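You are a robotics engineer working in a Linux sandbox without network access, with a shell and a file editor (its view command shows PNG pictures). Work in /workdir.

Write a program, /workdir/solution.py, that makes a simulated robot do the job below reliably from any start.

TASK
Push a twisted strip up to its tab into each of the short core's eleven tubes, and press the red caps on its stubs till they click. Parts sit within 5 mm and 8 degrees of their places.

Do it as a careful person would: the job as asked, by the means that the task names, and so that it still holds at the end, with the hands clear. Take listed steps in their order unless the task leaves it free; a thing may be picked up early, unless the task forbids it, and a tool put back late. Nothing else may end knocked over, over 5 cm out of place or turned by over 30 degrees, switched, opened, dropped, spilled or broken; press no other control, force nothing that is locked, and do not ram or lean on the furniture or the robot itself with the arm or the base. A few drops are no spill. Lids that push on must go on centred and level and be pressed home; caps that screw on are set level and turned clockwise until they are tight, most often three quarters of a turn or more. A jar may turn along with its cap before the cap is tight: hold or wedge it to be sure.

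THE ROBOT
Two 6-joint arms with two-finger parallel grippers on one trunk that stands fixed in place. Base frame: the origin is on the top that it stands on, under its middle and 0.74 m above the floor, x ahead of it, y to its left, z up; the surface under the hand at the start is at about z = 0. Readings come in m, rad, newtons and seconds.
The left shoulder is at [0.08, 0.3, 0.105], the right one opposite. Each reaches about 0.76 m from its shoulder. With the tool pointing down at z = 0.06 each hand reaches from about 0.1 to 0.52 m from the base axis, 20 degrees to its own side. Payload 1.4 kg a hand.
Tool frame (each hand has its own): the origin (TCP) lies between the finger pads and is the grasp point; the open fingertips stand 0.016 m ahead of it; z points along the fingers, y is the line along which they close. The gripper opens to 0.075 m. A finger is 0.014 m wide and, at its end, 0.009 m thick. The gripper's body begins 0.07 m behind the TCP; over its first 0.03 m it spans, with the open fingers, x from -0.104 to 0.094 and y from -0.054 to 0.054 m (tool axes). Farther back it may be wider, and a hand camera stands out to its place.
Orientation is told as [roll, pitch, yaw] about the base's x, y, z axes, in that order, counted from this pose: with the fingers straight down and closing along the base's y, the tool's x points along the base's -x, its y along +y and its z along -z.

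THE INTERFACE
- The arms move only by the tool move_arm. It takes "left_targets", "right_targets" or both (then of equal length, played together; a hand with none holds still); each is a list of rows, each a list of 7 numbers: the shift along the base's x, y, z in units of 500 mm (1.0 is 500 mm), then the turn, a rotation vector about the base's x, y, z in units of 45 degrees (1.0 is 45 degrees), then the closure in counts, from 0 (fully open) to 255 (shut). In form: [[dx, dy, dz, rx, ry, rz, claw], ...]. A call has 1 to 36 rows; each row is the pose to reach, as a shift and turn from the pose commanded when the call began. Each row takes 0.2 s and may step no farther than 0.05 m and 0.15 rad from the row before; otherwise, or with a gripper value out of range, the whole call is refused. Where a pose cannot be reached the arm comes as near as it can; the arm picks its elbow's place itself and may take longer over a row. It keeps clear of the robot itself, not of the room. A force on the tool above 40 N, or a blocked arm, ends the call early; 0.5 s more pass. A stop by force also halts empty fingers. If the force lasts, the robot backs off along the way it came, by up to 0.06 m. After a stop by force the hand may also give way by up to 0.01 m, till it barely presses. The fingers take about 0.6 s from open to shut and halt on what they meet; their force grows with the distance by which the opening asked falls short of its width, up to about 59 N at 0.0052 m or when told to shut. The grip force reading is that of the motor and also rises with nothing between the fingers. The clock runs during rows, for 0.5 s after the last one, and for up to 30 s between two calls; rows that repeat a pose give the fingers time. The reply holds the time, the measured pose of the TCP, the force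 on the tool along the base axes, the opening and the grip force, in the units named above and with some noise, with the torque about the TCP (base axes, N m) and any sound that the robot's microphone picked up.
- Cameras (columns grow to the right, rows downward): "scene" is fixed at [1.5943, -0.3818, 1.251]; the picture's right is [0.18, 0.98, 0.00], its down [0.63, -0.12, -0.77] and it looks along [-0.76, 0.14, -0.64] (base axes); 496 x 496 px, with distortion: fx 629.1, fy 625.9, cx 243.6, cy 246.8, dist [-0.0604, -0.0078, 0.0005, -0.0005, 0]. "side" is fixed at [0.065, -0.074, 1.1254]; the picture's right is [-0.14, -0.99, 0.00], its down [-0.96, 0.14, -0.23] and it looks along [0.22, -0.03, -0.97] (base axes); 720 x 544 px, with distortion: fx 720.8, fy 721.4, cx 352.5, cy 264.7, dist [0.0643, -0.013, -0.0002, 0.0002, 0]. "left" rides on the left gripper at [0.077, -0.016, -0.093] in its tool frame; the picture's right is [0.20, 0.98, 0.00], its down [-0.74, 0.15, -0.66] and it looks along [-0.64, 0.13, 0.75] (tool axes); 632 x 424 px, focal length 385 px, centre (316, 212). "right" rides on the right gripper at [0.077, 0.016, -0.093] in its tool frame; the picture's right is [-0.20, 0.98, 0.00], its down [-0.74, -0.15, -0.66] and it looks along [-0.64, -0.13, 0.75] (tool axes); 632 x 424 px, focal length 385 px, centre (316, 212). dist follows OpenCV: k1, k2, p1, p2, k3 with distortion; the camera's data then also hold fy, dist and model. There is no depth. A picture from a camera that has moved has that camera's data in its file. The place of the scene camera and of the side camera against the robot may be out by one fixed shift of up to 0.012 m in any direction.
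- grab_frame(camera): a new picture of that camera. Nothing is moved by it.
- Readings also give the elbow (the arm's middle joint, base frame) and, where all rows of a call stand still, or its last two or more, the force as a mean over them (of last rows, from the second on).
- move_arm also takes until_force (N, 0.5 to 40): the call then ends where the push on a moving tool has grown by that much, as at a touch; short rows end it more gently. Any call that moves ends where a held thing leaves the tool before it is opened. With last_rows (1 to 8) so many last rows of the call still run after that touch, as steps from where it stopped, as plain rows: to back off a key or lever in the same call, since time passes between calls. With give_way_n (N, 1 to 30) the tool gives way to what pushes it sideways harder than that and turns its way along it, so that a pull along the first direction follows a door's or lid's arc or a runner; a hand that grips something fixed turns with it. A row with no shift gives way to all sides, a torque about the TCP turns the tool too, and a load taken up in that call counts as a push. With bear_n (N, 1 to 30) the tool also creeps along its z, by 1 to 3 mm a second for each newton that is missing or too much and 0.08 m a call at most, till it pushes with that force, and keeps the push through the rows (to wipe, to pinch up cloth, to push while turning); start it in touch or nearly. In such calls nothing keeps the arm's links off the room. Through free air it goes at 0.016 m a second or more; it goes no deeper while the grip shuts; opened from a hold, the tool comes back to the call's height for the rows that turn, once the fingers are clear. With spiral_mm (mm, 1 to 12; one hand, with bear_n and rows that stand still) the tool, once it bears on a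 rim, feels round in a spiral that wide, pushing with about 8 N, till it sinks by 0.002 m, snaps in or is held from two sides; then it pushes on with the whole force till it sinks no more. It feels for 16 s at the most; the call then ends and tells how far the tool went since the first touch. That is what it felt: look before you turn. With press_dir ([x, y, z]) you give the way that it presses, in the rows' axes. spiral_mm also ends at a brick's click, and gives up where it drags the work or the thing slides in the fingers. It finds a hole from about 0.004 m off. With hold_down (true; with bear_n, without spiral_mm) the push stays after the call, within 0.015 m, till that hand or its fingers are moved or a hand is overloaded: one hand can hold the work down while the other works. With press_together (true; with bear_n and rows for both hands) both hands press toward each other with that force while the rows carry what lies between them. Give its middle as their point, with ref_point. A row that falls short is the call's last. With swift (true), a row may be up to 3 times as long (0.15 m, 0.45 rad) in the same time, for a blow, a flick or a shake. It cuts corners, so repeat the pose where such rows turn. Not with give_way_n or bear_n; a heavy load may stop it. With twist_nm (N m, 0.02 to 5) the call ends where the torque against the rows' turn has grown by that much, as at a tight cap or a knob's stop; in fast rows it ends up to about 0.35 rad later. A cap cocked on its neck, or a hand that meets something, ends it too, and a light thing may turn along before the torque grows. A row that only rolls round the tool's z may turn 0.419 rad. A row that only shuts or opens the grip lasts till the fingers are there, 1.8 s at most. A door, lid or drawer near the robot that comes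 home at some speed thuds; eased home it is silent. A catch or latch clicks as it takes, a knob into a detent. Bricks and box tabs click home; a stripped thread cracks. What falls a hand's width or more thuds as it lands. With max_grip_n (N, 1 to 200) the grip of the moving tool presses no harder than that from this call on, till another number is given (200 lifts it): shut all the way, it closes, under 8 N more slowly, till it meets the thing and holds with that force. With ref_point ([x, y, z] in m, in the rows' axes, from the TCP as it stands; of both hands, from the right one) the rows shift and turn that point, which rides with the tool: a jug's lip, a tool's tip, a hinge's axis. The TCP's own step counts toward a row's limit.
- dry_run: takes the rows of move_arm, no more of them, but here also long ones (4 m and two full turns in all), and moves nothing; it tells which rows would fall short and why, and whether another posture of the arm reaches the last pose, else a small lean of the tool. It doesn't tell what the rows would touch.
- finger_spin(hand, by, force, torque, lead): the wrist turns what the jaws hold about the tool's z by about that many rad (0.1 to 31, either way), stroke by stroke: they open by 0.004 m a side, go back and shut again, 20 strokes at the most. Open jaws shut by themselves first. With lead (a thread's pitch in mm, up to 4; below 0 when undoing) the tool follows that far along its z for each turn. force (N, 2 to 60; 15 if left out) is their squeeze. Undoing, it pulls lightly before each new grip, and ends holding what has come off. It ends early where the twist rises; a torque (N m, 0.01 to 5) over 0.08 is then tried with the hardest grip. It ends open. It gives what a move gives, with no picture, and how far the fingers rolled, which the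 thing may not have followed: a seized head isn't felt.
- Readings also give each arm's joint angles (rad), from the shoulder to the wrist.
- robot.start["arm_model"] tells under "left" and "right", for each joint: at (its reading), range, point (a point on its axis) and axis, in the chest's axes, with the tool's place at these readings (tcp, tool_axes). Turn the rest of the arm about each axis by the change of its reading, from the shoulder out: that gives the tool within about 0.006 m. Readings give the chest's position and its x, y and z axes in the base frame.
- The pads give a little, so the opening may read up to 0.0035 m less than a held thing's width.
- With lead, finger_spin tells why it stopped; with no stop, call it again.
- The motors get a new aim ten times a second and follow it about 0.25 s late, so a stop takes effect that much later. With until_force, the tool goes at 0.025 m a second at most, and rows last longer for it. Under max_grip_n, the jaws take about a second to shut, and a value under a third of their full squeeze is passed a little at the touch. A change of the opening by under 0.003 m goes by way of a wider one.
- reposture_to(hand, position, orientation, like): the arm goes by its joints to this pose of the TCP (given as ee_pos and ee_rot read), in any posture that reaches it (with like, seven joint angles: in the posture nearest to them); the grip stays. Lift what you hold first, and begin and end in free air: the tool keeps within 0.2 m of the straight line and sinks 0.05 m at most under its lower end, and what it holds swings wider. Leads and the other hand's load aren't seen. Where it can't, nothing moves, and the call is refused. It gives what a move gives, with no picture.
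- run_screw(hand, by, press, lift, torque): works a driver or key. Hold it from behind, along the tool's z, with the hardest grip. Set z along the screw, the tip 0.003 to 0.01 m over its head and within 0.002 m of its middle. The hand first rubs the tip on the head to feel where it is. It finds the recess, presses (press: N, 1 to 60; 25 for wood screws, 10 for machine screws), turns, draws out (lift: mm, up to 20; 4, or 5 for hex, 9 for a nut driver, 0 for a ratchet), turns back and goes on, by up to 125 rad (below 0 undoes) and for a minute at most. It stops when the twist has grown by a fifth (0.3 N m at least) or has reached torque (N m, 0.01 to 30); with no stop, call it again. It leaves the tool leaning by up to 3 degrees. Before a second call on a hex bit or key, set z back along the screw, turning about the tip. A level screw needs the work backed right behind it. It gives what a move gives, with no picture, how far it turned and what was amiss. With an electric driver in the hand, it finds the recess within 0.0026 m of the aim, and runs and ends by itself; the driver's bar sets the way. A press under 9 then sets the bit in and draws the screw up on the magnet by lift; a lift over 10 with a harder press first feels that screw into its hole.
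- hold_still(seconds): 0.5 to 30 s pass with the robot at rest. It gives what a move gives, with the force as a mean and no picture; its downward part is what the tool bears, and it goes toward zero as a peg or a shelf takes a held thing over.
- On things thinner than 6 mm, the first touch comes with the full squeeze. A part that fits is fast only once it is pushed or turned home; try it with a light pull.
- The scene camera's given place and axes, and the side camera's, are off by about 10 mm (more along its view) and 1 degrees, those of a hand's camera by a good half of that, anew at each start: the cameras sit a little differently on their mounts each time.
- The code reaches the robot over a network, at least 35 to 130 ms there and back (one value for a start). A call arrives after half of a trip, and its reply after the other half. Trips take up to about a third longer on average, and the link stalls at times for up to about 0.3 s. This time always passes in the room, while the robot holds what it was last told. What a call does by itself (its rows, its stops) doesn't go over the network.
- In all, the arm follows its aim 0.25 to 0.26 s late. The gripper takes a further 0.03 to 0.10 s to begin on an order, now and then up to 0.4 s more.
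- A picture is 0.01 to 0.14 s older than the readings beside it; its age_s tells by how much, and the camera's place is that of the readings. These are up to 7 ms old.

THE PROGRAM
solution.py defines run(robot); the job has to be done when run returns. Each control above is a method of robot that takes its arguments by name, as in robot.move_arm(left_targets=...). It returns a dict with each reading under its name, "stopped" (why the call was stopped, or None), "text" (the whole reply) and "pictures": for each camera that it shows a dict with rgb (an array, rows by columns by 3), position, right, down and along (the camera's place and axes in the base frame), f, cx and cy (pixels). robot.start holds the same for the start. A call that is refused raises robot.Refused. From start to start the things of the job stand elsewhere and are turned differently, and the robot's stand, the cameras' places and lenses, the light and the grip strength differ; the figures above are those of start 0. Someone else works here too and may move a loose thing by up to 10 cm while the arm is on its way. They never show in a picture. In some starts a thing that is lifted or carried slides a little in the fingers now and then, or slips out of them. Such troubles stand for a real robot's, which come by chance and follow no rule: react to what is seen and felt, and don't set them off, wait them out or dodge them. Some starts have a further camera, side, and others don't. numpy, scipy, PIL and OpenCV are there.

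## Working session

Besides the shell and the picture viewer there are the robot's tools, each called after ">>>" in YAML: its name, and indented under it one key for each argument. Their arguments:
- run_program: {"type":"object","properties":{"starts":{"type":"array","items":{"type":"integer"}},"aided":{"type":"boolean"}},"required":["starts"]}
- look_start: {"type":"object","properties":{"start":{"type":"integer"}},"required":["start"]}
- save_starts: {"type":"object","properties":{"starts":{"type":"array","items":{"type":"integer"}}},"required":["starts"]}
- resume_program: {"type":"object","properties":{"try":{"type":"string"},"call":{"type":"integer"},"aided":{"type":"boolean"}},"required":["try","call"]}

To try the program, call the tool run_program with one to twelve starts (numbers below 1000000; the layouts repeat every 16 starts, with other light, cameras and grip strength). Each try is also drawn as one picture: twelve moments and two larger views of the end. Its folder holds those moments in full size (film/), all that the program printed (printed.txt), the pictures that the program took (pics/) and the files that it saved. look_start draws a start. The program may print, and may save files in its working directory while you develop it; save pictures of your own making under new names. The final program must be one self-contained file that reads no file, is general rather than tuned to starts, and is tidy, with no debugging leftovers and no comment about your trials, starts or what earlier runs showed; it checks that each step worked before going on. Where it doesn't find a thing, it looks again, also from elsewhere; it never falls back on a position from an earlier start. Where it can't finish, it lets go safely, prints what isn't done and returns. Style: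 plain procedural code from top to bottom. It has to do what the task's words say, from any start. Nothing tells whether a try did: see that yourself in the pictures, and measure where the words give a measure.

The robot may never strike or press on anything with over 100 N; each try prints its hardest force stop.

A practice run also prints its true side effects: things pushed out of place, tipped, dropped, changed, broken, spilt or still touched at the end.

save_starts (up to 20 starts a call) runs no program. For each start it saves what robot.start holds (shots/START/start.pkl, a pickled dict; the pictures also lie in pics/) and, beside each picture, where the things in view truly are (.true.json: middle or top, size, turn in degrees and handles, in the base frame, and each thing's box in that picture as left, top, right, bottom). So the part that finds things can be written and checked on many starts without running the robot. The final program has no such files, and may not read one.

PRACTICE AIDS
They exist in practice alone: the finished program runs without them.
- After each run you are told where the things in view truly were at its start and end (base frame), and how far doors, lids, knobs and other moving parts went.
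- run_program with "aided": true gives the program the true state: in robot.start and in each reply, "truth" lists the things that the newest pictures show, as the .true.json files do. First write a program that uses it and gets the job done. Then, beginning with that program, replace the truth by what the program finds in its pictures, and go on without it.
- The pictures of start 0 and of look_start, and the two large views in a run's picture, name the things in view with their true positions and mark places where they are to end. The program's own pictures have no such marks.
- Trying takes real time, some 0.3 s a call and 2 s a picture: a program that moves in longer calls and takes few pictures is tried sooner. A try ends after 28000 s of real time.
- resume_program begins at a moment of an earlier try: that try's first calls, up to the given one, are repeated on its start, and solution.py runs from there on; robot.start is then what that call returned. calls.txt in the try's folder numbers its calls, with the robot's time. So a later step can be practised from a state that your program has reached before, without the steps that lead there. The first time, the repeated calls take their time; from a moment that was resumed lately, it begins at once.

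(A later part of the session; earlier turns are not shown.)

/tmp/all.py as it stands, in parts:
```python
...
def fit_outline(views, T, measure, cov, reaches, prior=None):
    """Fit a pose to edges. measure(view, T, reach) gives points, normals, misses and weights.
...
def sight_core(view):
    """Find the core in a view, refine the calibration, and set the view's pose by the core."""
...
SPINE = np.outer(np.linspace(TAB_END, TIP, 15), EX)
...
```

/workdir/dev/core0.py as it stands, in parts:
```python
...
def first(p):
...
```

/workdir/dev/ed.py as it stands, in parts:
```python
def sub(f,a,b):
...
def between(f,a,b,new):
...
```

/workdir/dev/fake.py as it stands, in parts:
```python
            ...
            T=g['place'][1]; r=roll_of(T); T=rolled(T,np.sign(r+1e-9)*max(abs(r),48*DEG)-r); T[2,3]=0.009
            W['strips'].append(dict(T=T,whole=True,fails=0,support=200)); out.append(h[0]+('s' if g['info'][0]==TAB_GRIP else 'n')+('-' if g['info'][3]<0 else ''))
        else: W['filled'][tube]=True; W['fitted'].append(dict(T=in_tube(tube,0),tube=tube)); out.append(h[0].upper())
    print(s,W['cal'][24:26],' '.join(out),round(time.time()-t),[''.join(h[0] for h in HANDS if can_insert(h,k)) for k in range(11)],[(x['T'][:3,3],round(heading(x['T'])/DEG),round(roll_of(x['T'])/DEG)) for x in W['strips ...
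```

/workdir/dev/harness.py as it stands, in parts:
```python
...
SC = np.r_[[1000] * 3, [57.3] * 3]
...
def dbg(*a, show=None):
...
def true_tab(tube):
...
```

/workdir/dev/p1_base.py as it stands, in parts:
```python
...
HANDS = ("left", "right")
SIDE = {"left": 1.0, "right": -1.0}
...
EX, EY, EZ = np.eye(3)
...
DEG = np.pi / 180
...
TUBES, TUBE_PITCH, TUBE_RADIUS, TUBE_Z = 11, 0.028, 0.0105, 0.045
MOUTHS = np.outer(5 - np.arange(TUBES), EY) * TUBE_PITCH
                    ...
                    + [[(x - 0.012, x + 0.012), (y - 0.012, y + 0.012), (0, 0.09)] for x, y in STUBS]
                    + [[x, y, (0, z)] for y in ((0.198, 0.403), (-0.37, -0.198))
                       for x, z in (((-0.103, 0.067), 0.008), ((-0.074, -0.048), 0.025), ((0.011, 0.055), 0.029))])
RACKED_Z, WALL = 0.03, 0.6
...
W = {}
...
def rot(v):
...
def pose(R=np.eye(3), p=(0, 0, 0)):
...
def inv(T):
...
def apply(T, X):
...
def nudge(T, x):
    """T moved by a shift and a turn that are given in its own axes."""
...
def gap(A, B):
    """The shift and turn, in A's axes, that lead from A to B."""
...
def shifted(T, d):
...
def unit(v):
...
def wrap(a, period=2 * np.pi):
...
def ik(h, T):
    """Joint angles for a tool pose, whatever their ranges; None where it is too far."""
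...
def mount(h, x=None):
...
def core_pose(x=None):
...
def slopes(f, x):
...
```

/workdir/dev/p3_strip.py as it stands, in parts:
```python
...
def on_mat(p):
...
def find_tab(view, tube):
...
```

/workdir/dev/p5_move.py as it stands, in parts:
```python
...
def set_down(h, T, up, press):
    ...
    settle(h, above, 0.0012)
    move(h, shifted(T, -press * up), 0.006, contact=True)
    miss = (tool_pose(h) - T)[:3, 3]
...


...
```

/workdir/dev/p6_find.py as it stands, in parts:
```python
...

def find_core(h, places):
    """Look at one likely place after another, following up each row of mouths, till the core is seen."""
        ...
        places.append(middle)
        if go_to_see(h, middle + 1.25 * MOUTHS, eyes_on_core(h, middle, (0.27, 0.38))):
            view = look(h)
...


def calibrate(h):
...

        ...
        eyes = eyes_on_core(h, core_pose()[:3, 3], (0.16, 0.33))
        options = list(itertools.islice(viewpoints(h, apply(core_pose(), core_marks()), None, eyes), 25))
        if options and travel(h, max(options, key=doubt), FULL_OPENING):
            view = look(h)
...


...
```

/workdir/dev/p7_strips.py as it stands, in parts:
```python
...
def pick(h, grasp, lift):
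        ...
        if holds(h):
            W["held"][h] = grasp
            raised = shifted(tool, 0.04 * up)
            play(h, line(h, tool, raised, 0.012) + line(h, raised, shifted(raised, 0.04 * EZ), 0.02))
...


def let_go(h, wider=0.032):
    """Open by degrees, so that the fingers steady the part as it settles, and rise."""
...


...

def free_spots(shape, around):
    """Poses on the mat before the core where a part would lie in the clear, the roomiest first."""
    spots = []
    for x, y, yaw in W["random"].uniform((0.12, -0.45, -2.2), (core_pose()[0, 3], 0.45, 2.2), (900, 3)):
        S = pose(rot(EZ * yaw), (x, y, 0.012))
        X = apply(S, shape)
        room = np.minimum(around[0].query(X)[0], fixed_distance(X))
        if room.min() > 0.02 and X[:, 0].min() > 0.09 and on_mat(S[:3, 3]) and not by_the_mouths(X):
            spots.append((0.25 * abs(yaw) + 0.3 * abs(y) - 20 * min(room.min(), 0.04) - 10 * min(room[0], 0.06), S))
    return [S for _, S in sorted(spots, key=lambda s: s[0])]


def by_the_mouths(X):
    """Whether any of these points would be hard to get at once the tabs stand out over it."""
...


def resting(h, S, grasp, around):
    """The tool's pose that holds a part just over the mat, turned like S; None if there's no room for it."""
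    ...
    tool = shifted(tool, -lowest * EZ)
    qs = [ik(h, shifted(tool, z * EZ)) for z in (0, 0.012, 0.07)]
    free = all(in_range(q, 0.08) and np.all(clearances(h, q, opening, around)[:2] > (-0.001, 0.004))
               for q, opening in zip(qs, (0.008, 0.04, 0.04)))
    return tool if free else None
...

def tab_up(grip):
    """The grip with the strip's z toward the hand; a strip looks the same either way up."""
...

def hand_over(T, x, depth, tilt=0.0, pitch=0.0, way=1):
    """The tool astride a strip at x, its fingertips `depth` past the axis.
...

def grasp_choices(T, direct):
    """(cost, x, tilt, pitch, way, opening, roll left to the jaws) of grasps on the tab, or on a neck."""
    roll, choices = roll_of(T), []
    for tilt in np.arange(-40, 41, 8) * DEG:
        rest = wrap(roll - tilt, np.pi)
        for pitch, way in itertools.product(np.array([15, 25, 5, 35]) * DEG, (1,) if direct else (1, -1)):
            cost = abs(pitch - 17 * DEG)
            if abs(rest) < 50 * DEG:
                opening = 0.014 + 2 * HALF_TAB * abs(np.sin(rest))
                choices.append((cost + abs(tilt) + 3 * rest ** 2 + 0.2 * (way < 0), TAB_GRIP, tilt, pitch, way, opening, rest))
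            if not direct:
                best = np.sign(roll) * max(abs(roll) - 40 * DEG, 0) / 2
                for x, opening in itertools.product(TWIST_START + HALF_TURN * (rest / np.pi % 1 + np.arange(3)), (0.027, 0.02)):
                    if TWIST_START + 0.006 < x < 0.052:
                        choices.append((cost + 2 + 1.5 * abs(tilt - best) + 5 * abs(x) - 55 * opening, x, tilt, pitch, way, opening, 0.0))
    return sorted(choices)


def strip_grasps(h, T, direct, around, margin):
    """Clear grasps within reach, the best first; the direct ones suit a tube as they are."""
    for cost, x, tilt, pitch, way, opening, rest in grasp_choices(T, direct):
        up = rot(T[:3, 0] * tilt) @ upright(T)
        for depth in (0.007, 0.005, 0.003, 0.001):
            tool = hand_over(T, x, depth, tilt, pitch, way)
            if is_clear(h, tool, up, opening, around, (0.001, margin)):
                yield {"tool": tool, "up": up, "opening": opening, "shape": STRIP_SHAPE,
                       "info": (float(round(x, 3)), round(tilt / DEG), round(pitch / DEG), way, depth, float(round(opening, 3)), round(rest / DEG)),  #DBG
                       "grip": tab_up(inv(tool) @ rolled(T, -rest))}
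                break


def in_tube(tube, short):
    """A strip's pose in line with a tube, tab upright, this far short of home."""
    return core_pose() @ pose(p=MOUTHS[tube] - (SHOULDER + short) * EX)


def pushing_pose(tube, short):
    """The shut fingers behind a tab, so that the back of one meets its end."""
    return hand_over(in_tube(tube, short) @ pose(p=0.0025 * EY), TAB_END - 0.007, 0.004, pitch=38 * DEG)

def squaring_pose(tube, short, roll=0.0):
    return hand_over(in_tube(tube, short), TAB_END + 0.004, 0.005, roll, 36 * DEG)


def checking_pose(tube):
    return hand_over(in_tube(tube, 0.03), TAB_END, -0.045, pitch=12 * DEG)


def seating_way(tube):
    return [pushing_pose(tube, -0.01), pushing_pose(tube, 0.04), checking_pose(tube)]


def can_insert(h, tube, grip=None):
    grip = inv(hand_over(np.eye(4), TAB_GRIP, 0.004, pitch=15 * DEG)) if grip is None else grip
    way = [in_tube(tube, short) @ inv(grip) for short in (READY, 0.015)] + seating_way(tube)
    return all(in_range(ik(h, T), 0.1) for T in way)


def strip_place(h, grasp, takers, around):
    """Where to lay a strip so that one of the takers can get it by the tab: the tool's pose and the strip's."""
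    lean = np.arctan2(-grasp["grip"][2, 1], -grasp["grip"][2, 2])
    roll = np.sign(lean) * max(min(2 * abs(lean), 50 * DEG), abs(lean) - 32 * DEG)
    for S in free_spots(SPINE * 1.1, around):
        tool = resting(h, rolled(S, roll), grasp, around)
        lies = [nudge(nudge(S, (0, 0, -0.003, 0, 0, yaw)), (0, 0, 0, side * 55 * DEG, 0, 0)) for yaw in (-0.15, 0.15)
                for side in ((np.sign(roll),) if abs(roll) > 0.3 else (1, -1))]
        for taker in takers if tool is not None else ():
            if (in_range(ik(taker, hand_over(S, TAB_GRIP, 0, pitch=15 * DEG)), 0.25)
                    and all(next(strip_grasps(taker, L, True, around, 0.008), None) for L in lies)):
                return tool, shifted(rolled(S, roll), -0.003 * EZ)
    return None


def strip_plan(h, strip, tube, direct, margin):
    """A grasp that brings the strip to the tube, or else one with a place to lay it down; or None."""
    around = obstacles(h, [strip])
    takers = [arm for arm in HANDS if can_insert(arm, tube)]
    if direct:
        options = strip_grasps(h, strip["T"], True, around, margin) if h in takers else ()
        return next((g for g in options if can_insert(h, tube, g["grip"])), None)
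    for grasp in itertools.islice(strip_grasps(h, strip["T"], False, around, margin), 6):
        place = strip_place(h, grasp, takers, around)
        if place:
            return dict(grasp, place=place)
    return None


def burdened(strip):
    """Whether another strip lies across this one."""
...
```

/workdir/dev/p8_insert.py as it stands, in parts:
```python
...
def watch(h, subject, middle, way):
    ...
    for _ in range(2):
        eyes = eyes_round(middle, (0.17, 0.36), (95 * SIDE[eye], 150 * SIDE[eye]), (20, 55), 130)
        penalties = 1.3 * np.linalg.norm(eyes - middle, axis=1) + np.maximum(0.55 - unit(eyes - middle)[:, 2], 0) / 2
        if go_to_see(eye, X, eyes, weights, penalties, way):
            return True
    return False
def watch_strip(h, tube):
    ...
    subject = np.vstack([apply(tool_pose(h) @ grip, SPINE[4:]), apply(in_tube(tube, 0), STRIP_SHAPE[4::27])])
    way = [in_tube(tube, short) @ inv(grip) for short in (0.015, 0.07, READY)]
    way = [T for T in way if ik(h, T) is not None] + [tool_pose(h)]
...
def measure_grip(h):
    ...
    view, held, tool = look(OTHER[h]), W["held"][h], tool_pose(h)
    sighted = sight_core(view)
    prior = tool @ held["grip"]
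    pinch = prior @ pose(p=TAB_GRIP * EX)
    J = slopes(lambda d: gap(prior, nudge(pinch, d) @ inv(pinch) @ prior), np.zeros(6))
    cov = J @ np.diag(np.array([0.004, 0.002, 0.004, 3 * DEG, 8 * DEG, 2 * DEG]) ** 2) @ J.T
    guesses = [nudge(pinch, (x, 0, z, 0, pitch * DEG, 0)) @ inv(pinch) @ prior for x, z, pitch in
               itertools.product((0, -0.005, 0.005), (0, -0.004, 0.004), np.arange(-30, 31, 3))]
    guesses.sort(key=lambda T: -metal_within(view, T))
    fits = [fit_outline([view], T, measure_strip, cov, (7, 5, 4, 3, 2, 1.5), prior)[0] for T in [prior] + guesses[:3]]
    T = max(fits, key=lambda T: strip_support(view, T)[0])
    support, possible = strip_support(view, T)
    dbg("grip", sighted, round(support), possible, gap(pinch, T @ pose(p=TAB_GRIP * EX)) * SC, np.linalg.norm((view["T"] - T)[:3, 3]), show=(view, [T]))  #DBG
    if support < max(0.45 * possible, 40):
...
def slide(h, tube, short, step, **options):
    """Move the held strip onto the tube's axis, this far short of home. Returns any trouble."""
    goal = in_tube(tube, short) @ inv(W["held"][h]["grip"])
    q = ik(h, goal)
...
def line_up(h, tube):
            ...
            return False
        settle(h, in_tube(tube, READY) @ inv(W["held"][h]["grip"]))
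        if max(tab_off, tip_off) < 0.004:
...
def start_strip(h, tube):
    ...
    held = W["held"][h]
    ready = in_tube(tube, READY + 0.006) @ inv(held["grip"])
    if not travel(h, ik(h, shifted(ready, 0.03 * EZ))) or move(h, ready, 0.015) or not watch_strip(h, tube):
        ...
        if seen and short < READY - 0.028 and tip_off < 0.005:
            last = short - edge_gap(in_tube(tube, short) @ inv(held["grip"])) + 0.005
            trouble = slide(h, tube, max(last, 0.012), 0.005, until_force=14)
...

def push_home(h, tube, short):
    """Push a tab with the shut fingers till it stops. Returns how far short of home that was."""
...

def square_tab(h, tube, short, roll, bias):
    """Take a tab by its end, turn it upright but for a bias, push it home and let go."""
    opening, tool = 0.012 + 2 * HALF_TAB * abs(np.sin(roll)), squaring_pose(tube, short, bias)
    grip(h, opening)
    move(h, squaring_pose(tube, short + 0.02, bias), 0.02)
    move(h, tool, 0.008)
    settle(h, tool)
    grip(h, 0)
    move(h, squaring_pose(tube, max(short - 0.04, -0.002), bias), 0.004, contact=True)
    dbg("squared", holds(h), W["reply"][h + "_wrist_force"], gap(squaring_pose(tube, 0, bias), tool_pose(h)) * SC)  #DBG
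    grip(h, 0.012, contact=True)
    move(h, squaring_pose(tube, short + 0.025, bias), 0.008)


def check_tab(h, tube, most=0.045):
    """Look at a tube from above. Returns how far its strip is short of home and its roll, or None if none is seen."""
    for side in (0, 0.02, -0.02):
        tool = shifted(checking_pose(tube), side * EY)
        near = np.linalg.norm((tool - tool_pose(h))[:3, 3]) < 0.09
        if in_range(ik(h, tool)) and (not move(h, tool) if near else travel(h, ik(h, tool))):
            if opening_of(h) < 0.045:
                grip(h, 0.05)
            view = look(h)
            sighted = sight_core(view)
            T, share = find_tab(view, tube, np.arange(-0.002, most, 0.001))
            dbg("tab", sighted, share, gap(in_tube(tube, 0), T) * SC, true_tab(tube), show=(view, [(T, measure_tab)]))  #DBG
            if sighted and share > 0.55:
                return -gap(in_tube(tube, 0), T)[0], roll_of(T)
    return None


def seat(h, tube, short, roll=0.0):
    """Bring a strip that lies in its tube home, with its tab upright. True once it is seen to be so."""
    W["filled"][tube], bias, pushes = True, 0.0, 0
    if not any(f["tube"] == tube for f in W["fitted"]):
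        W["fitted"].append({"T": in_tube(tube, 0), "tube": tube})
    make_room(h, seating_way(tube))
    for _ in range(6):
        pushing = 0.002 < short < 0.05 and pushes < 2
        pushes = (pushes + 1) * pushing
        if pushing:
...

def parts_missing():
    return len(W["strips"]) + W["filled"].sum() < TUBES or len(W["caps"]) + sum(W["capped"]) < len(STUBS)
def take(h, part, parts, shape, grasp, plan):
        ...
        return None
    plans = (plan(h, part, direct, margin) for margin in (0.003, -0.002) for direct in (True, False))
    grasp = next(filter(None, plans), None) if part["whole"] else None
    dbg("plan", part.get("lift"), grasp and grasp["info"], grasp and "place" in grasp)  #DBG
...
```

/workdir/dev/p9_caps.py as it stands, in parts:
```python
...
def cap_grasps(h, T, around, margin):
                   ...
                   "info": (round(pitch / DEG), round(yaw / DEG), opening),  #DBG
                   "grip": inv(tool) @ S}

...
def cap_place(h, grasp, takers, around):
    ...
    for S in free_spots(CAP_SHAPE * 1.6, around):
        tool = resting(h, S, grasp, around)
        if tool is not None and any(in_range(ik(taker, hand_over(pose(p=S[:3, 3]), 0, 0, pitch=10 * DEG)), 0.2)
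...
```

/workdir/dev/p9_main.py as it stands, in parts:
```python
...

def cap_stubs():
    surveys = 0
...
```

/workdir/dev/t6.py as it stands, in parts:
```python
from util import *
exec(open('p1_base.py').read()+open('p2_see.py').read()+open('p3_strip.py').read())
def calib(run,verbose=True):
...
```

```bash
cd /workdir/dev; python - <<'E'
from ed import *
# ---- grasps
between('p7_strips.py','def tab_up(grip):','def hand_over','''def lean(grip):
    """How far a held strip is rolled from having its tab along the fingers."""
    return np.arctan2(-grip[2, 1], -grip[2, 2])


def holding(T, grip):
    """The tool's pose that brings a held strip's axis onto T's, with the fingers along T's z."""
    return T @ inv(rolled(grip, -lean(grip)))


''')
between('p7_strips.py','def grasp_choices(','def in_tube(','''def grasp_choices(T, direct):
    """Grasps on the tab's faces, on its edges or on a neck: cost, x, tilt, pitch, way, opening, least depth."""
    for tilt, pitch, way in itertools.product(np.arange(-40, 41, 8) * DEG, np.array([15, 25, 5, 35]) * DEG,
                                              (1,) if direct else (1, -1)):
        rest, cost = wrap(roll_of(T) - tilt, np.pi), abs(pitch - 17 * DEG) + abs(tilt)
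        across, high = 2 * HALF_TAB * abs(np.sin(rest)), HALF_TAB * np.cos(rest)
        if abs(rest) < 50 * DEG:
            yield cost + 3 * rest ** 2, TAB_GRIP, tilt, pitch, way, across + 0.014, 0.001
        if abs(rest) > 66 * DEG:
            yield cost + 1.3 + 100 * high, TAB_GRIP, tilt, pitch, way, across + 0.011, high + 0.002
        necks = TWIST_START + HALF_TURN * (rest / np.pi % 1 + np.arange(3))
        for x, opening, depth in itertools.product(() if direct else necks, (0.027, 0.02), (0.007, 0.003)):
            if TWIST_START + 0.006 < x < 0.052:
                yield cost + 6.5 + 5 * abs(x) - 55 * opening - 250 * depth, x, tilt, pitch, way, opening, depth


def strip_grasps(h, T, direct, around, margin, variety=0.0):
    """Clear grasps within reach, the best first; the direct ones suit a tube as they are.

    The jaws turn a tab till its faces lie on them, unless they catch it by its edges.
    """
    choices = sorted(grasp_choices(T, direct), key=lambda c: c[0] + variety * W["random"].random())
    for _, x, tilt, pitch, way, opening, least in choices:
        up = rot(T[:3, 0] * tilt) @ upright(T)
        for depth in np.arange(0.007, least - 0.0005, -0.002):
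            tool = hand_over(T, x, depth, tilt, pitch, way)
            if not in_range(ik(h, tool), 0.06):
                break
            if is_clear(h, tool, up, opening, around, (0.001, margin)):
                grip = inv(tool) @ T
                turned = rolled(grip, -wrap(lean(grip), np.pi)) if x == TAB_GRIP else grip
                yield {"tool": tool, "up": up, "opening": opening, "shape": STRIP_SHAPE,
                       "info": (float(round(x, 3)), round(tilt / DEG), round(pitch / DEG), way, float(round(depth, 3)), float(round(opening, 3)), round(wrap(lean(grip), np.pi) / DEG)),  #DBG
                       "grip": turned if least < 0.0015 else grip, "grips": (turned, grip)}
                break


''')
between('p7_strips.py','def pushing_pose(','def strip_plan(','''def squaring_pose(tube, short, roll=0.0):
    """The tool on a tab's end, leaning back so far that it can push the tab home."""
    return hand_over(in_tube(tube, short), TAB_END + 0.004, 0.005, roll, 36 * DEG)


def checking_pose(tube, yaw):
    return hand_over(in_tube(tube, 0) @ pose(rot(EZ * yaw), TAB_END * EX), -0.025, -0.045, pitch=12 * DEG)


def seating_way(h, tube):
    return [squaring_pose(tube, 0), squaring_pose(tube, 0.04), checking_pose(tube, -38 * DEG * SIDE[h])]


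def can_insert(h, tube, grip=None):
    grip = inv(hand_over(np.eye(4), TAB_GRIP, 0.004, pitch=15 * DEG)) if grip is None else grip
    way = [holding(in_tube(tube, short), grip) for short in (READY, 0.015)] + seating_way(h, tube)
    return all(in_range(ik(h, T), 0.1) for T in way)


def strip_place(h, grasp, takers, around):
    """Where to lay a strip so that one of the takers can get it by the tab: the tool's pose and the strip's."""
    for S in free_spots(SPINE * 1.15, around):
        able = [arm for arm in takers if in_range(ik(arm, hand_over(S, TAB_GRIP, 0, pitch=15 * DEG)), 0.25)]
        tool = resting(h, holding(S, grasp["grip"]), grasp, around) if able else None
        lies = [rolled(nudge(S, (0, 0, -0.003, 0, 0, yaw)), roll * DEG)
                for yaw, roll in ((0.2, 50), (-0.2, -50), (0.2, -78), (-0.2, 78))]
        if tool is not None and any(all(next(strip_grasps(arm, L, True, around, 0.008), None) for L in lies)
                                    for arm in able):
            return tool, shifted(tool @ grasp["grip"], -0.002 * EZ)
    return None


''')
between('p7_strips.py','def strip_plan(','def burdened','''def strip_plan(h, strip, tube, direct, margin):
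    """A grasp that brings the strip to the tube, or else one with a place to lay it down; or None."""
    around, takers = obstacles(h, [strip]), [arm for arm in HANDS if can_insert(arm, tube)]
    options = strip_grasps(h, strip["T"], direct, around, margin, max(strip["fails"] - 1.3, 0))
    if direct:
        return next((g for g in options if can_insert(h, tube, g["grip"])), None) if h in takers else None
    for grasp in itertools.islice(options, 5):
        place = strip_place(h, grasp, takers, around)
        if place:
            return dict(grasp, place=place)
    return None


''')
between('p7_strips.py','def resting(','    qs = [ik(h, shifted(tool, z','''def resting(h, tool, grasp, around):
    """The tool's pose, at the height that holds its part just over the mat; None if there's no room for it."""
    if not in_range(ik(h, tool)):
        return None
    lowest = apply(tool, np.vstack([apply(grasp["grip"], grasp["shape"]), hand_balls(h, 0.024)[:, :3]]))[:, 2].min()
    tool = shifted(tool, -lowest * EZ)
''')
sub('p7_strips.py','zip(qs, (0.008, 0.04, 0.04))','zip(qs, (0.024, 0.045, 0.045))')
sub('p9_caps.py','resting(h, S, grasp, around)','resting(h, S @ inv(grasp["grip"]), grasp, around)')
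sub('p9_caps.py','''"grip": inv(tool) @ S}''','''"grip": inv(tool) @ S, "grips": (inv(tool) @ S,) * 2}''')
sub('p7_strips.py','''            W["held"][h] = grasp
''','''            grasp["grip"] = grasp["taken"] = grasp["grips"][int(opening_of(h) > 0.012)]
            W["held"][h] = grasp
''')
sub('p7_strips.py','def let_go(h, wider=0.032):','def let_go(h, wider=0.02):')
between('p7_strips.py','def free_spots(','def by_the_mouths','''def free_spots(shape, around):
    """Poses on the mat before the core where a part would lie in the clear, the roomiest first."""
    x, y, yaw = W["random"].uniform((0.12, -0.45, -2.2), (core_pose()[0, 3], 0.45, 2.2), (900, 3)).T
    spots = [pose(rot(EZ * a), (u, v, 0.012)) for u, v, a in zip(x, y, yaw)]
    X = np.array([apply(S, shape) for S in spots])
    room = np.minimum(around[0].query(X)[0], fixed_distance(X.reshape(-1, 3)).reshape(len(X), -1))
    cost = 0.25 * abs(yaw) + 0.3 * abs(y) - 20 * np.minimum(room.min(1), 0.04) - 10 * np.minimum(room[:, 0], 0.06)
    return (spots[k] for k in np.argsort(cost) if room[k].min() > 0.02 and X[k, :, 0].min() > 0.09
            and on_mat(spots[k][:3, 3]) and not by_the_mouths(X[k]))


''')
# ---- insertion
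s=open('p8_insert.py').read()
s=s.replace('in_tube(tube, short) @ inv(grip)','holding(in_tube(tube, short), grip)')
s=s.replace('in_tube(tube, short) @ inv(W["held"][h]["grip"])','holding(in_tube(tube, short), W["held"][h]["grip"])')
s=s.replace('in_tube(tube, READY) @ inv(W["held"][h]["grip"])','holding(in_tube(tube, READY), W["held"][h]["grip"])')
s=s.replace('in_tube(tube, READY + 0.006) @ inv(held["grip"])','holding(in_tube(tube, READY + 0.006), held["grip"])')
s=s.replace('in_tube(tube, short) @ inv(held["grip"])','holding(in_tube(tube, short), held["grip"])')
open('p8_insert.py','w').write(s)
sub('p8_insert.py','''        penalties = 1.3 * np.linalg.norm(eyes - middle, axis=1) + np.maximum(0.55 - unit(eyes - middle)[:, 2], 0) / 2
''','''        penalties = 1.3 * np.linalg.norm(eyes - middle, axis=1) + np.maximum(0.55 - unit(eyes - middle)[:, 2], 0) / 2
        penalties += grazing(eyes, middle) + 0.2 * (np.linalg.norm(eyes - (tool_pose(eye) @ mount(eye))[:3, 3], axis=1) < 0.04)
''')
sub('p8_insert.py','(95 * SIDE[eye], 150 * SIDE[eye]), (20, 55), 130)','(100 * SIDE[eye], 155 * SIDE[eye]), (20, 55), 150)')
between('p8_insert.py','    sighted = sight_core(view)\n    prior','    T = max(fits','''    sighted = sight_core(view)
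    prior = tool @ held["taken"]
    pinch = rolled(prior, -lean(held["taken"])) @ pose(p=TAB_GRIP * EX)
    J = slopes(lambda d: gap(prior, nudge(pinch, d) @ inv(pinch) @ prior), np.zeros(6))
    cov = J @ np.diag(np.array([0.004, 0.0015, 0.004, 5 * DEG, 8 * DEG, 1.2 * DEG]) ** 2) @ J.T
    guesses = [nudge(pinch, (x, 0, z, 0, pitch * DEG, 0)) @ inv(pinch) @ prior for x, z, pitch in
               itertools.product((0, -0.005, 0.005), (0, -0.004, 0.004), np.arange(-36, 37, 3))]
    guesses = [tool @ held["grip"]] + sorted(guesses, key=lambda T: -metal_within(view, T))[:3]
    fits = [fit_outline([view], T, measure_strip, cov, (7, 5, 4, 3, 2, 1.5), prior)[0] for T in guesses]
''')
sub('p8_insert.py','gap(pinch, T @ pose(p=TAB_GRIP * EX)) * SC, np.linalg.norm((view["T"] - T)[:3, 3])','gap(pinch, T @ inv(prior) @ pinch) * SC, (view["T"] - T)[:3, 3]')
between('p8_insert.py','def push_home(','def parts_missing','''def square_tab(h, tube, short, roll, bias):
    """Take a tab by its end, turn it upright but for a bias, push it home and let go. True if it was there.

    A tab that lies flat is first tipped up by one finger that comes down beside its middle.
    """
    tool = squaring_pose(tube, short, bias)
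    entry = shifted(tool, (0, -0.006 * np.sign(roll), -0.003)) if abs(roll) > 30 * DEG else tool
    above = shifted(entry, 0.03 * EZ)
    if not hop(h, above, 0.022):
        return False
    settle(h, above, 0.001)
    play(h, line(h, above, entry, 0.006) + line(h, entry, tool, 0.006))
    settle(h, tool)
    grip(h, 0)
    there = holds(h)
    dbg("tab held", there, opening_of(h), gap(tool, tool_pose(h)) * SC)  #DBG
    if there and opening_of(h) < 0.006:
        move(h, squaring_pose(tube, -0.0015, bias), 0.005, contact=True)
    dbg("squared", holds(h), W["reply"][h + "_wrist_force"], gap(squaring_pose(tube, 0, bias), tool_pose(h)) * SC)  #DBG
    step_off(h)
    return there


def step_off(h):
    """Open the fingers round a tab and rise clear of it."""
    W["held"][h] = None
    grip(h, opening_of(h) + 0.013, contact=True)
    move(h, shifted(tool_pose(h), (-0.004, 0, 0.032)), 0.012)


def hop(h, T, opening):
    """Go to a pose over the tabs; straight there if it is near. True on arrival."""
    d = gap(tool_pose(h), T)
    if np.linalg.norm(d[:3]) < 0.09 and np.linalg.norm(d[3:]) < 1.3 and in_range(ik(h, T)):
        return not move(h, T, 0.03, rest=1, opening=opening)
    return travel(h, ik(h, T), opening)


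def check_tab(h, tube):
    """Look at a tube aslant. Returns how far its strip is short of home, its roll, and whether that is sure."""
    found = [(0.0, 0.02, 0.0)]
    for yaw in np.array([-38, 26, -50]) * DEG * SIDE[h]:
        if hop(h, checking_pose(tube, yaw), 0.06):
            view = look(h)
            sighted = sight_core(view)
            T, share = find_tab(view, tube)
            dbg("tab", sighted, share, gap(in_tube(tube, 0), T) * SC, true_tab(tube), show=(view, [(T, measure_tab)]))  #DBG
            found.append((share * (1 if sighted else 0.5), -gap(in_tube(tube, 0), T)[0], roll_of(T)))
            if found[-1][0] > 0.7:
                break
    share, short, roll = max(found)
    return short, roll, share > 0.66


def seat(h, tube, short, roll):
    """Bring a strip that lies in its tube home, with its tab upright, and note how it is seen to end."""
    mark_tube(tube, True)
    make_room(h, seating_way(h, tube))
    bias, misses = 0.0, 0
    for _ in range(8):
        there = square_tab(h, tube, max(short, 0), roll, bias)
        short, roll, sure = check_tab(h, tube)
        W["seated"][tube] = sure and short < 0.0025 and abs(roll) < 4.5 * DEG
        misses = 0 if there else misses + 1
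        if W["seated"][tube]:
            return
        if misses > 1:
            mark_tube(tube, False)
            return
        bias = np.clip(bias - 0.6 * roll, -0.17, 0.17) if sure and abs(roll) < 20 * DEG else 0.0


def mark_tube(tube, filled):
    W["filled"][tube] = filled
    W["fitted"] = [{"T": in_tube(k, 0)} for k in np.flatnonzero(W["filled"])]


def fill_tube(h, tube):
    """Put the held strip into a tube. True if it has left the hand that way."""
    short = start_strip(h, tube)
    if short is None:
        return False
    roll = roll_of(tool_pose(h) @ W["held"][h]["grip"])
    step_off(h)
    seat(h, tube, short, roll)
    return True


''')
sub('p8_insert.py','''    plans = (plan(h, part, direct, margin) for margin in (0.003, -0.002) for direct in (True, False))
''','''    order = (True, False) if int(part["fails"]) % 3 else (False, True)
    plans = (plan(h, part, direct, margin) for margin in (0.003, -0.002) for direct in order)
''')
between('p9_main.py','        make_room(h, seating_way(tube))','def cap_stubs','''        make_room(h, seating_way(h, tube))
        short, roll, sure = check_tab(h, tube)
        W["seated"][tube], doubtful[tube] = sure and short < 0.0035 and abs(roll) < 5.5 * DEG, False
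        if not W["seated"][tube]:
            seat(h, tube, short, roll)
            doubtful |= W["filled"] & (abs(np.arange(TUBES) - tube) == 1)


''')
sub('p6_find.py','''def find_core(''','''def grazing(eyes, point):
    """A penalty for eyes that would see the core's face nearly edge-on."""
    return 2 * np.maximum(0.42 + unit(eyes - point)[:, 0], 0)


def find_core(''')
sub('p6_find.py','''        if go_to_see(h, middle + 1.25 * MOUTHS, eyes_on_core(h, middle, (0.27, 0.38))):''','''        eyes = eyes_on_core(h, middle, (0.27, 0.38))
        if go_to_see(h, middle + 1.25 * MOUTHS, eyes, penalties=grazing(eyes, middle)):''')
sub('p6_find.py','''        options = list(itertools.islice(viewpoints(h, apply(core_pose(), core_marks()), None, eyes), 25))
''','''        penalties = grazing(eyes, core_pose()[:3, 3]) / 2
        options = list(itertools.islice(viewpoints(h, apply(core_pose(), core_marks()), None, eyes, penalties), 25))
''')
sub('p5_move.py','move(h, shifted(T, -press * up), 0.006, contact=True)','move(h, shifted(T, -press * up), 0.004, contact=True, until_force=16)')
sub('p1_base.py','''for y in ((0.198, 0.403), (-0.37, -0.198))
                       for x, z in (((-0.103, 0.067), 0.008), ((-0.074, -0.048), 0.025), ((0.011, 0.055), 0.029))])''','''for y in ((0.196, 0.405), (-0.372, -0.196))
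                       for x, z in (((-0.105, 0.069), 0.008), ((-0.075, -0.047), 0.025), ((0.01, 0.056), 0.029))])''')
sub('fake.py',"out.append(h[0].upper())","out.append(h[0].upper()+('e' if abs(g['info'][-1])>55 else ''))")
sub('fake.py',"('s' if g['info'][0]==TAB_GRIP else 'n')","(('e' if abs(g['info'][-1])>55 else 's') if g['info'][0]==TAB_GRIP else 'n')")
sub('fake.py',"[''.join(h[0] for h in HANDS if can_insert(h,k)) for k in range(11)]","' '.join(''.join(h[0] for h in HANDS if can_insert(h,k)) for k in range(11))")
E
python build.py; (python fake.py 0 1 2 3 4 5 6 7 > /tmp/f0.txt &  python fake.py 8 9 10 11 12 13 14 15 > /tmp/f1.txt; wait); cat /tmp/f0.txt /tmp/f1.txt | cut -c1-250
```

```text
0 [ 0.36  -0.106] Le R R R R R R ls- R ln R ln R rs- R 11 lr lr lr lr lr lr r r r r r []
1 [ 0.36  -0.073] L Le R R R R R ls- R ls- R re- re- Re NONE 63 lr lr lr lr lr lr lr r r r r [(array([ 0.345, -0.107,  0.009]), -84, -48)]
2 [ 0.36  -0.056] L L Le L Re R R R Re le- Re rs- R 4 lr lr lr lr lr lr lr r r r r []
3 [ 0.36  -0.056] ln- L L Le L L R R rn Re R ln Re rs- R 10 lr lr lr lr lr lr lr r r r r []
4 [ 0.36  -0.006] L L L L rn- L L R R R ls- R rn- R 8 l lr lr lr lr lr lr lr lr r r []
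5 [0.31  0.094] L L L L Re R R ln L ln Le ln Le NONE 74 l l l l lr lr lr lr lr lr lr [(array([0.292, 0.054, 0.009]), -95, -48)]
6 [ 0.36  -0.156] R L rn- L L R R rs- R R Re ln- Re ls- R 12 lr lr lr lr r r r r r r r []
7 [ 0.36  -0.156] ln- Le L rs- R R R R R R R R rn R 6 lr lr lr lr r r r r r r r []
8 [ 0.31  -0.106] L L L R R R R ln- R ln R ln- R rs- R 15 lr lr lr lr lr lr lr r r r r []
9 [0.36  0.144] L L L L L L L R R R rn R 3 l l l l l l l lr lr lr lr []
10 [ 0.31  -0.106] L R L L rs- R L R ls- R le- Re ln- R rs- R 9 lr lr lr lr lr lr lr r r r r []
11 [ 0.36  -0.057] L L L L R R R R ln Re rs- R rn- ls R 6 lr lr lr lr lr lr lr r r r r []
12 [0.36  0.077] ls- L ln- L ln Le ln L R R rs- L R R ln- Re rs- L 14 l l l l lr lr lr lr lr lr lr []
13 [ 0.36  -0.189] L L L R R R rs- R le- Re ln Re rs- R NONE 19 lr lr lr r r r r r r r r [(array([ 0.359, -0.415,  0.018]), -94, 0)]
14 [ 0.36  -0.006] L L L L R R R L R ln R NONE 11 l lr lr lr lr lr lr lr lr r r [(array([0.248, 0.301, 0.009]), -91, 75)]
15 [0.36  0.044] L L Le L Le L R rn- Re ln- R rs- L rn R 6 l l l lr lr lr lr lr lr lr lr []
```

```bash
cd /workdir/dev; wc -l p*.py; cat p1_base.py
```

```text
  201 p1_base.py
  243 p2_see.py
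  215 p3_strip.py
  166 p4_map.py
  293 p5_move.py
   93 p6_find.py
  276 p7_strips.py
  253 p8_insert.py
  189 p9_caps.py
  110 p9_main.py
 2039 total
"""Push eleven twisted strips into the short core's tubes, then press the red caps onto its stubs.

The hand cameras calibrate both arms on the core and map the loose parts. One hand holds a strip
by its tab while the other hand's camera guides it into the tube.
"""
import functools
import itertools
import math

import cv2
import numpy as np
from scipy.spatial import cKDTree
from scipy.spatial.distance import cdist
from scipy.spatial.transform import Rotation

HANDS = ("left", "right")
SIDE = {"left": 1.0, "right": -1.0}
OTHER = {"left": "right", "right": "left"}
EX, EY, EZ = np.eye(3)
DOWN = np.diag([-1.0, 1.0, -1.0])
DEG = np.pi / 180

# The arm: link lengths, the forearm's bend, the tool's offset from the roll axis, joint ranges.
UPPER, FORE, BEND, WRIST, TOOL, CRANK = 0.264, 0.2522, 0.2402, 0.074, 0.166, 0.0443
Q_LOW = np.array([-2.0, -1.535, 0.035, -1.535, -1.535, -2.059])
Q_HIGH = np.array([2.0, 2.059, 3.054, 1.535, 1.535, 2.059])
FULL_OPENING, FINGER_TIP = 0.075, 0.013
# A finger's cross-sections in the tool frame: z, the x of its sloping back, its thickness.
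FINGER = np.array([(0.012, -0.006, 0.0025), (-0.014, -0.027, 0.007), (-0.033, -0.043, 0.0145),
                   (-0.048, -0.062, 0.021), (-0.058, -0.097, 0.027), (-0.070, -0.097, 0.029)])

# The core. Its frame lies in the middle mouth, with x along the tubes and z up.
TUBES, TUBE_PITCH, TUBE_RADIUS, TUBE_Z = 11, 0.028, 0.0105, 0.045
MOUTHS = np.outer(5 - np.arange(TUBES), EY) * TUBE_PITCH
LABEL, SEAMS, SEAM_END = (0.0476, 0.0778, -0.0901, -0.0198, 0.0214), (0.0165, 0.111), 0.1607
STUBS, STUB_TOP, COLLAR_TOP, CORE_TOP = np.array([(0.0565, 0.135), (0.0565, -0.135)]), 0.0855, 0.071, 0.067
# Boxes in its frame, with z from the table: body, brackets, clamp, capped stubs; the racks' plates and combs.
FIXTURES = np.array([[(0, 0.128), (-0.166, 0.166), (0, CORE_TOP)], [(0, 0.115), (-0.192, 0.192), (0, 0.03)],
                     [(0.085, 0.17), (0.025, 0.078), (0, 0.1)]]
                    + [[(x - 0.012, x + 0.012), (y - 0.012, y + 0.012), (0, 0.09)] for x, y in STUBS]
                    + [[x, y, (0, z)] for y in ((0.196, 0.405), (-0.372, -0.196))
                       for x, z in (((-0.105, 0.069), 0.008), ((-0.075, -0.047), 0.025), ((0.01, 0.056), 0.029))])
RACKED_Z, WALL = 0.03, 0.6

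# All that the program knows: readings, commands, calibration and the map of the parts.
W = {}


# ---------------------------------------------------------------- geometry

def rot(v):
    x, y, z = map(float, v)
    angle = math.hypot(x, y, z) + 1e-30
    x, y, z, c, s, k = x / angle, y / angle, z / angle, math.cos(angle), math.sin(angle), 1 - math.cos(angle)
    return np.array([(c + x * x * k, x * y * k - z * s, x * z * k + y * s),
                     (x * y * k + z * s, c + y * y * k, y * z * k - x * s),
                     (x * z * k - y * s, y * z * k + x * s, c + z * z * k)])


def rotvec(R):
    axis, cosine = np.array([R[2, 1] - R[1, 2], R[0, 2] - R[2, 0], R[1, 0] - R[0, 1]]) / 2, (R.trace() - 1) / 2
    sine = math.hypot(*axis) + 1e-30
    return axis * (math.atan2(sine, cosine) / sine) if cosine > -0.99 else Rotation.from_matrix(R).as_rotvec()


def pose(R=np.eye(3), p=(0, 0, 0)):
    T = np.zeros((4, 4))
    T[:3, :3], T[:3, 3], T[3, 3] = R, p, 1
    return T


def inv(T):
    return pose(T[:3, :3].T, -T[:3, :3].T @ T[:3, 3])


def apply(T, X):
    return np.asarray(X) @ T[:3, :3].T + T[:3, 3]


def nudge(T, x):
    """T moved by a shift and a turn that are given in its own axes."""
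    return T @ pose(rot(x[3:6]), x[:3])


def gap(A, B):
    """The shift and turn, in A's axes, that lead from A to B."""
    D = inv(A) @ B
    return np.r_[D[:3, 3], rotvec(D[:3, :3])]


def shifted(T, d):
    return pose(T[:3, :3], T[:3, 3] + d)


def unit(v):
    return v / (np.linalg.norm(v, axis=-1, keepdims=True) + 1e-12)


def heading(T):
    return np.arctan2(T[1, 0], T[0, 0])


def wrap(a, period=2 * np.pi):
    return (a + period / 2) % period - period / 2


# ---------------------------------------------------------------- kinematics

def arm_chain(h, q):
    """The tool's pose, and the shoulder, elbow, pitch joint and wrist centre."""
    pitch = q[1] + q[2] + q[3]
    angles = np.array([q[1], q[1] + q[2] - BEND, pitch])
    lengths = np.array([UPPER, FORE, WRIST])
    out = 0.02 + np.r_[0, np.cumsum(lengths * np.sin(angles))]
    up = 0.105 + np.r_[0, np.cumsum(lengths * np.cos(angles))]
    joints = np.c_[0.06 + out * np.cos(q[0]), 0.3 * SIDE[h] + out * np.sin(q[0]), up]
    R = rot(EZ * q[0]) @ rot(EY * pitch) @ rot(EX * q[4]) @ rot(EZ * q[5])
    return pose(R, joints[3] + R @ (CRANK, 0, TOOL)), joints


def fk(h, q):
    return arm_chain(h, q)[0]


def ik(h, T):
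    """Joint angles for a tool pose, whatever their ranges; None where it is too far."""
    x, y, z = (T[:3] @ (-CRANK, 0, -TOOL, 1) - (0.06, 0.3 * SIDE[h], 0.105)).tolist()
    turn = math.atan2(y, x)
    M = rot((0, 0, -turn)) @ T[:3, :3]
    pitch = math.atan2(M[0, 2], M[2, 2]) % (2 * np.pi)
    out, up = math.hypot(x, y) - 0.02 - WRIST * math.sin(pitch), z - WRIST * math.cos(pitch)
    c = (out ** 2 + up ** 2 - UPPER ** 2 - FORE ** 2) / (2 * UPPER * FORE)
    if abs(c) >= 1:
        return None
    elbow = math.acos(c)
    lean = math.atan2(out, up) - math.atan2(FORE * math.sin(elbow), UPPER + FORE * c)
    return np.array([turn, lean, elbow + BEND, pitch - lean - elbow - BEND,
                     math.atan2(-M[1, 2], math.hypot(M[1, 0], M[1, 1])), math.atan2(M[1, 0], M[1, 1])])


def read_pose(h):
    r = W["reply"]
    return pose(Rotation.from_euler("xyz", r[h + "_ee_rot"]).as_matrix() @ DOWN, r[h + "_ee_pos"])


def given_pose(picture):
    u, _, vt = np.linalg.svd(np.c_[picture["right"], picture["down"], picture["along"]])
    return pose(u @ vt, picture["position"])


# ---------------------------------------------------------------- calibration
# Unknowns: for each arm six joint offsets and six errors of its camera's mount; the core's x, y, yaw.

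def offsets(h, x=None):
    k = 12 * HANDS.index(h)
    return (W["cal"] if x is None else x)[k:k + 6]


def mount(h, x=None):
    k = 12 * HANDS.index(h) + 6
    return nudge(W["mount"][h], (W["cal"] if x is None else x)[k:k + 6])


def camera_pose(h, q, x=None):
    return fk(h, q + offsets(h, x)) @ mount(h, x)


def core_pose(x=None):
    cx, cy, yaw = (W["cal"] if x is None else x)[24:]
    return pose(rot(EZ * yaw), (cx, cy, TUBE_Z))


def start_calibration(start):
    arm = np.r_[np.array([0.7, 1.2, 1.0, 1.5, 1.6, 1.6]) * DEG, 0.004, 0.004, 0.008, [0.5 * DEG] * 3]
    W["mount"] = {h: inv(read_pose(h)) @ given_pose(start["pictures"][h]) for h in HANDS}
    W["cal"] = np.r_[np.zeros(24), 0.33, -0.1, 0.0]
    W["cov"] = np.diag(np.r_[arm, arm, 0.3, 0.3, 0.3] ** 2)
    W["tints"] = {h: [] for h in HANDS}


def slopes(f, x):
    return np.array([(f(x + 1e-6 * e) - f(x - 1e-6 * e)) / 2e-6 for e in np.eye(len(x))]).T


def learn(residual, noise):
    """An iterated Kalman update of the calibration from a residual that should be zero."""
    x = W["cal"]
    for _ in range(3):
        J = slopes(residual, x)
        gain = W["cov"] @ J.T @ np.linalg.inv(J @ W["cov"] @ J.T + noise)
        x = W["cal"] - gain @ (residual(x) + J @ (W["cal"] - x))
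    keep = np.eye(len(x)) - gain @ J
    W["cal"], W["cov"] = x, keep @ W["cov"] @ keep.T + gain @ noise @ gain.T


def joint_play(view, T):
    """The covariance that the joints' play gives to a pose T measured in this view."""
    h, q = view["hand"], view["q"]
    seen = inv(camera_pose(h, q)) @ T
    J = slopes(lambda d: gap(T, camera_pose(h, q + d) @ seen), np.zeros(6))
    return J @ np.diag((np.array([0.2, 0.1, 0.1, 0.15, 0.2, 0.2]) * DEG) ** 2) @ J.T
```

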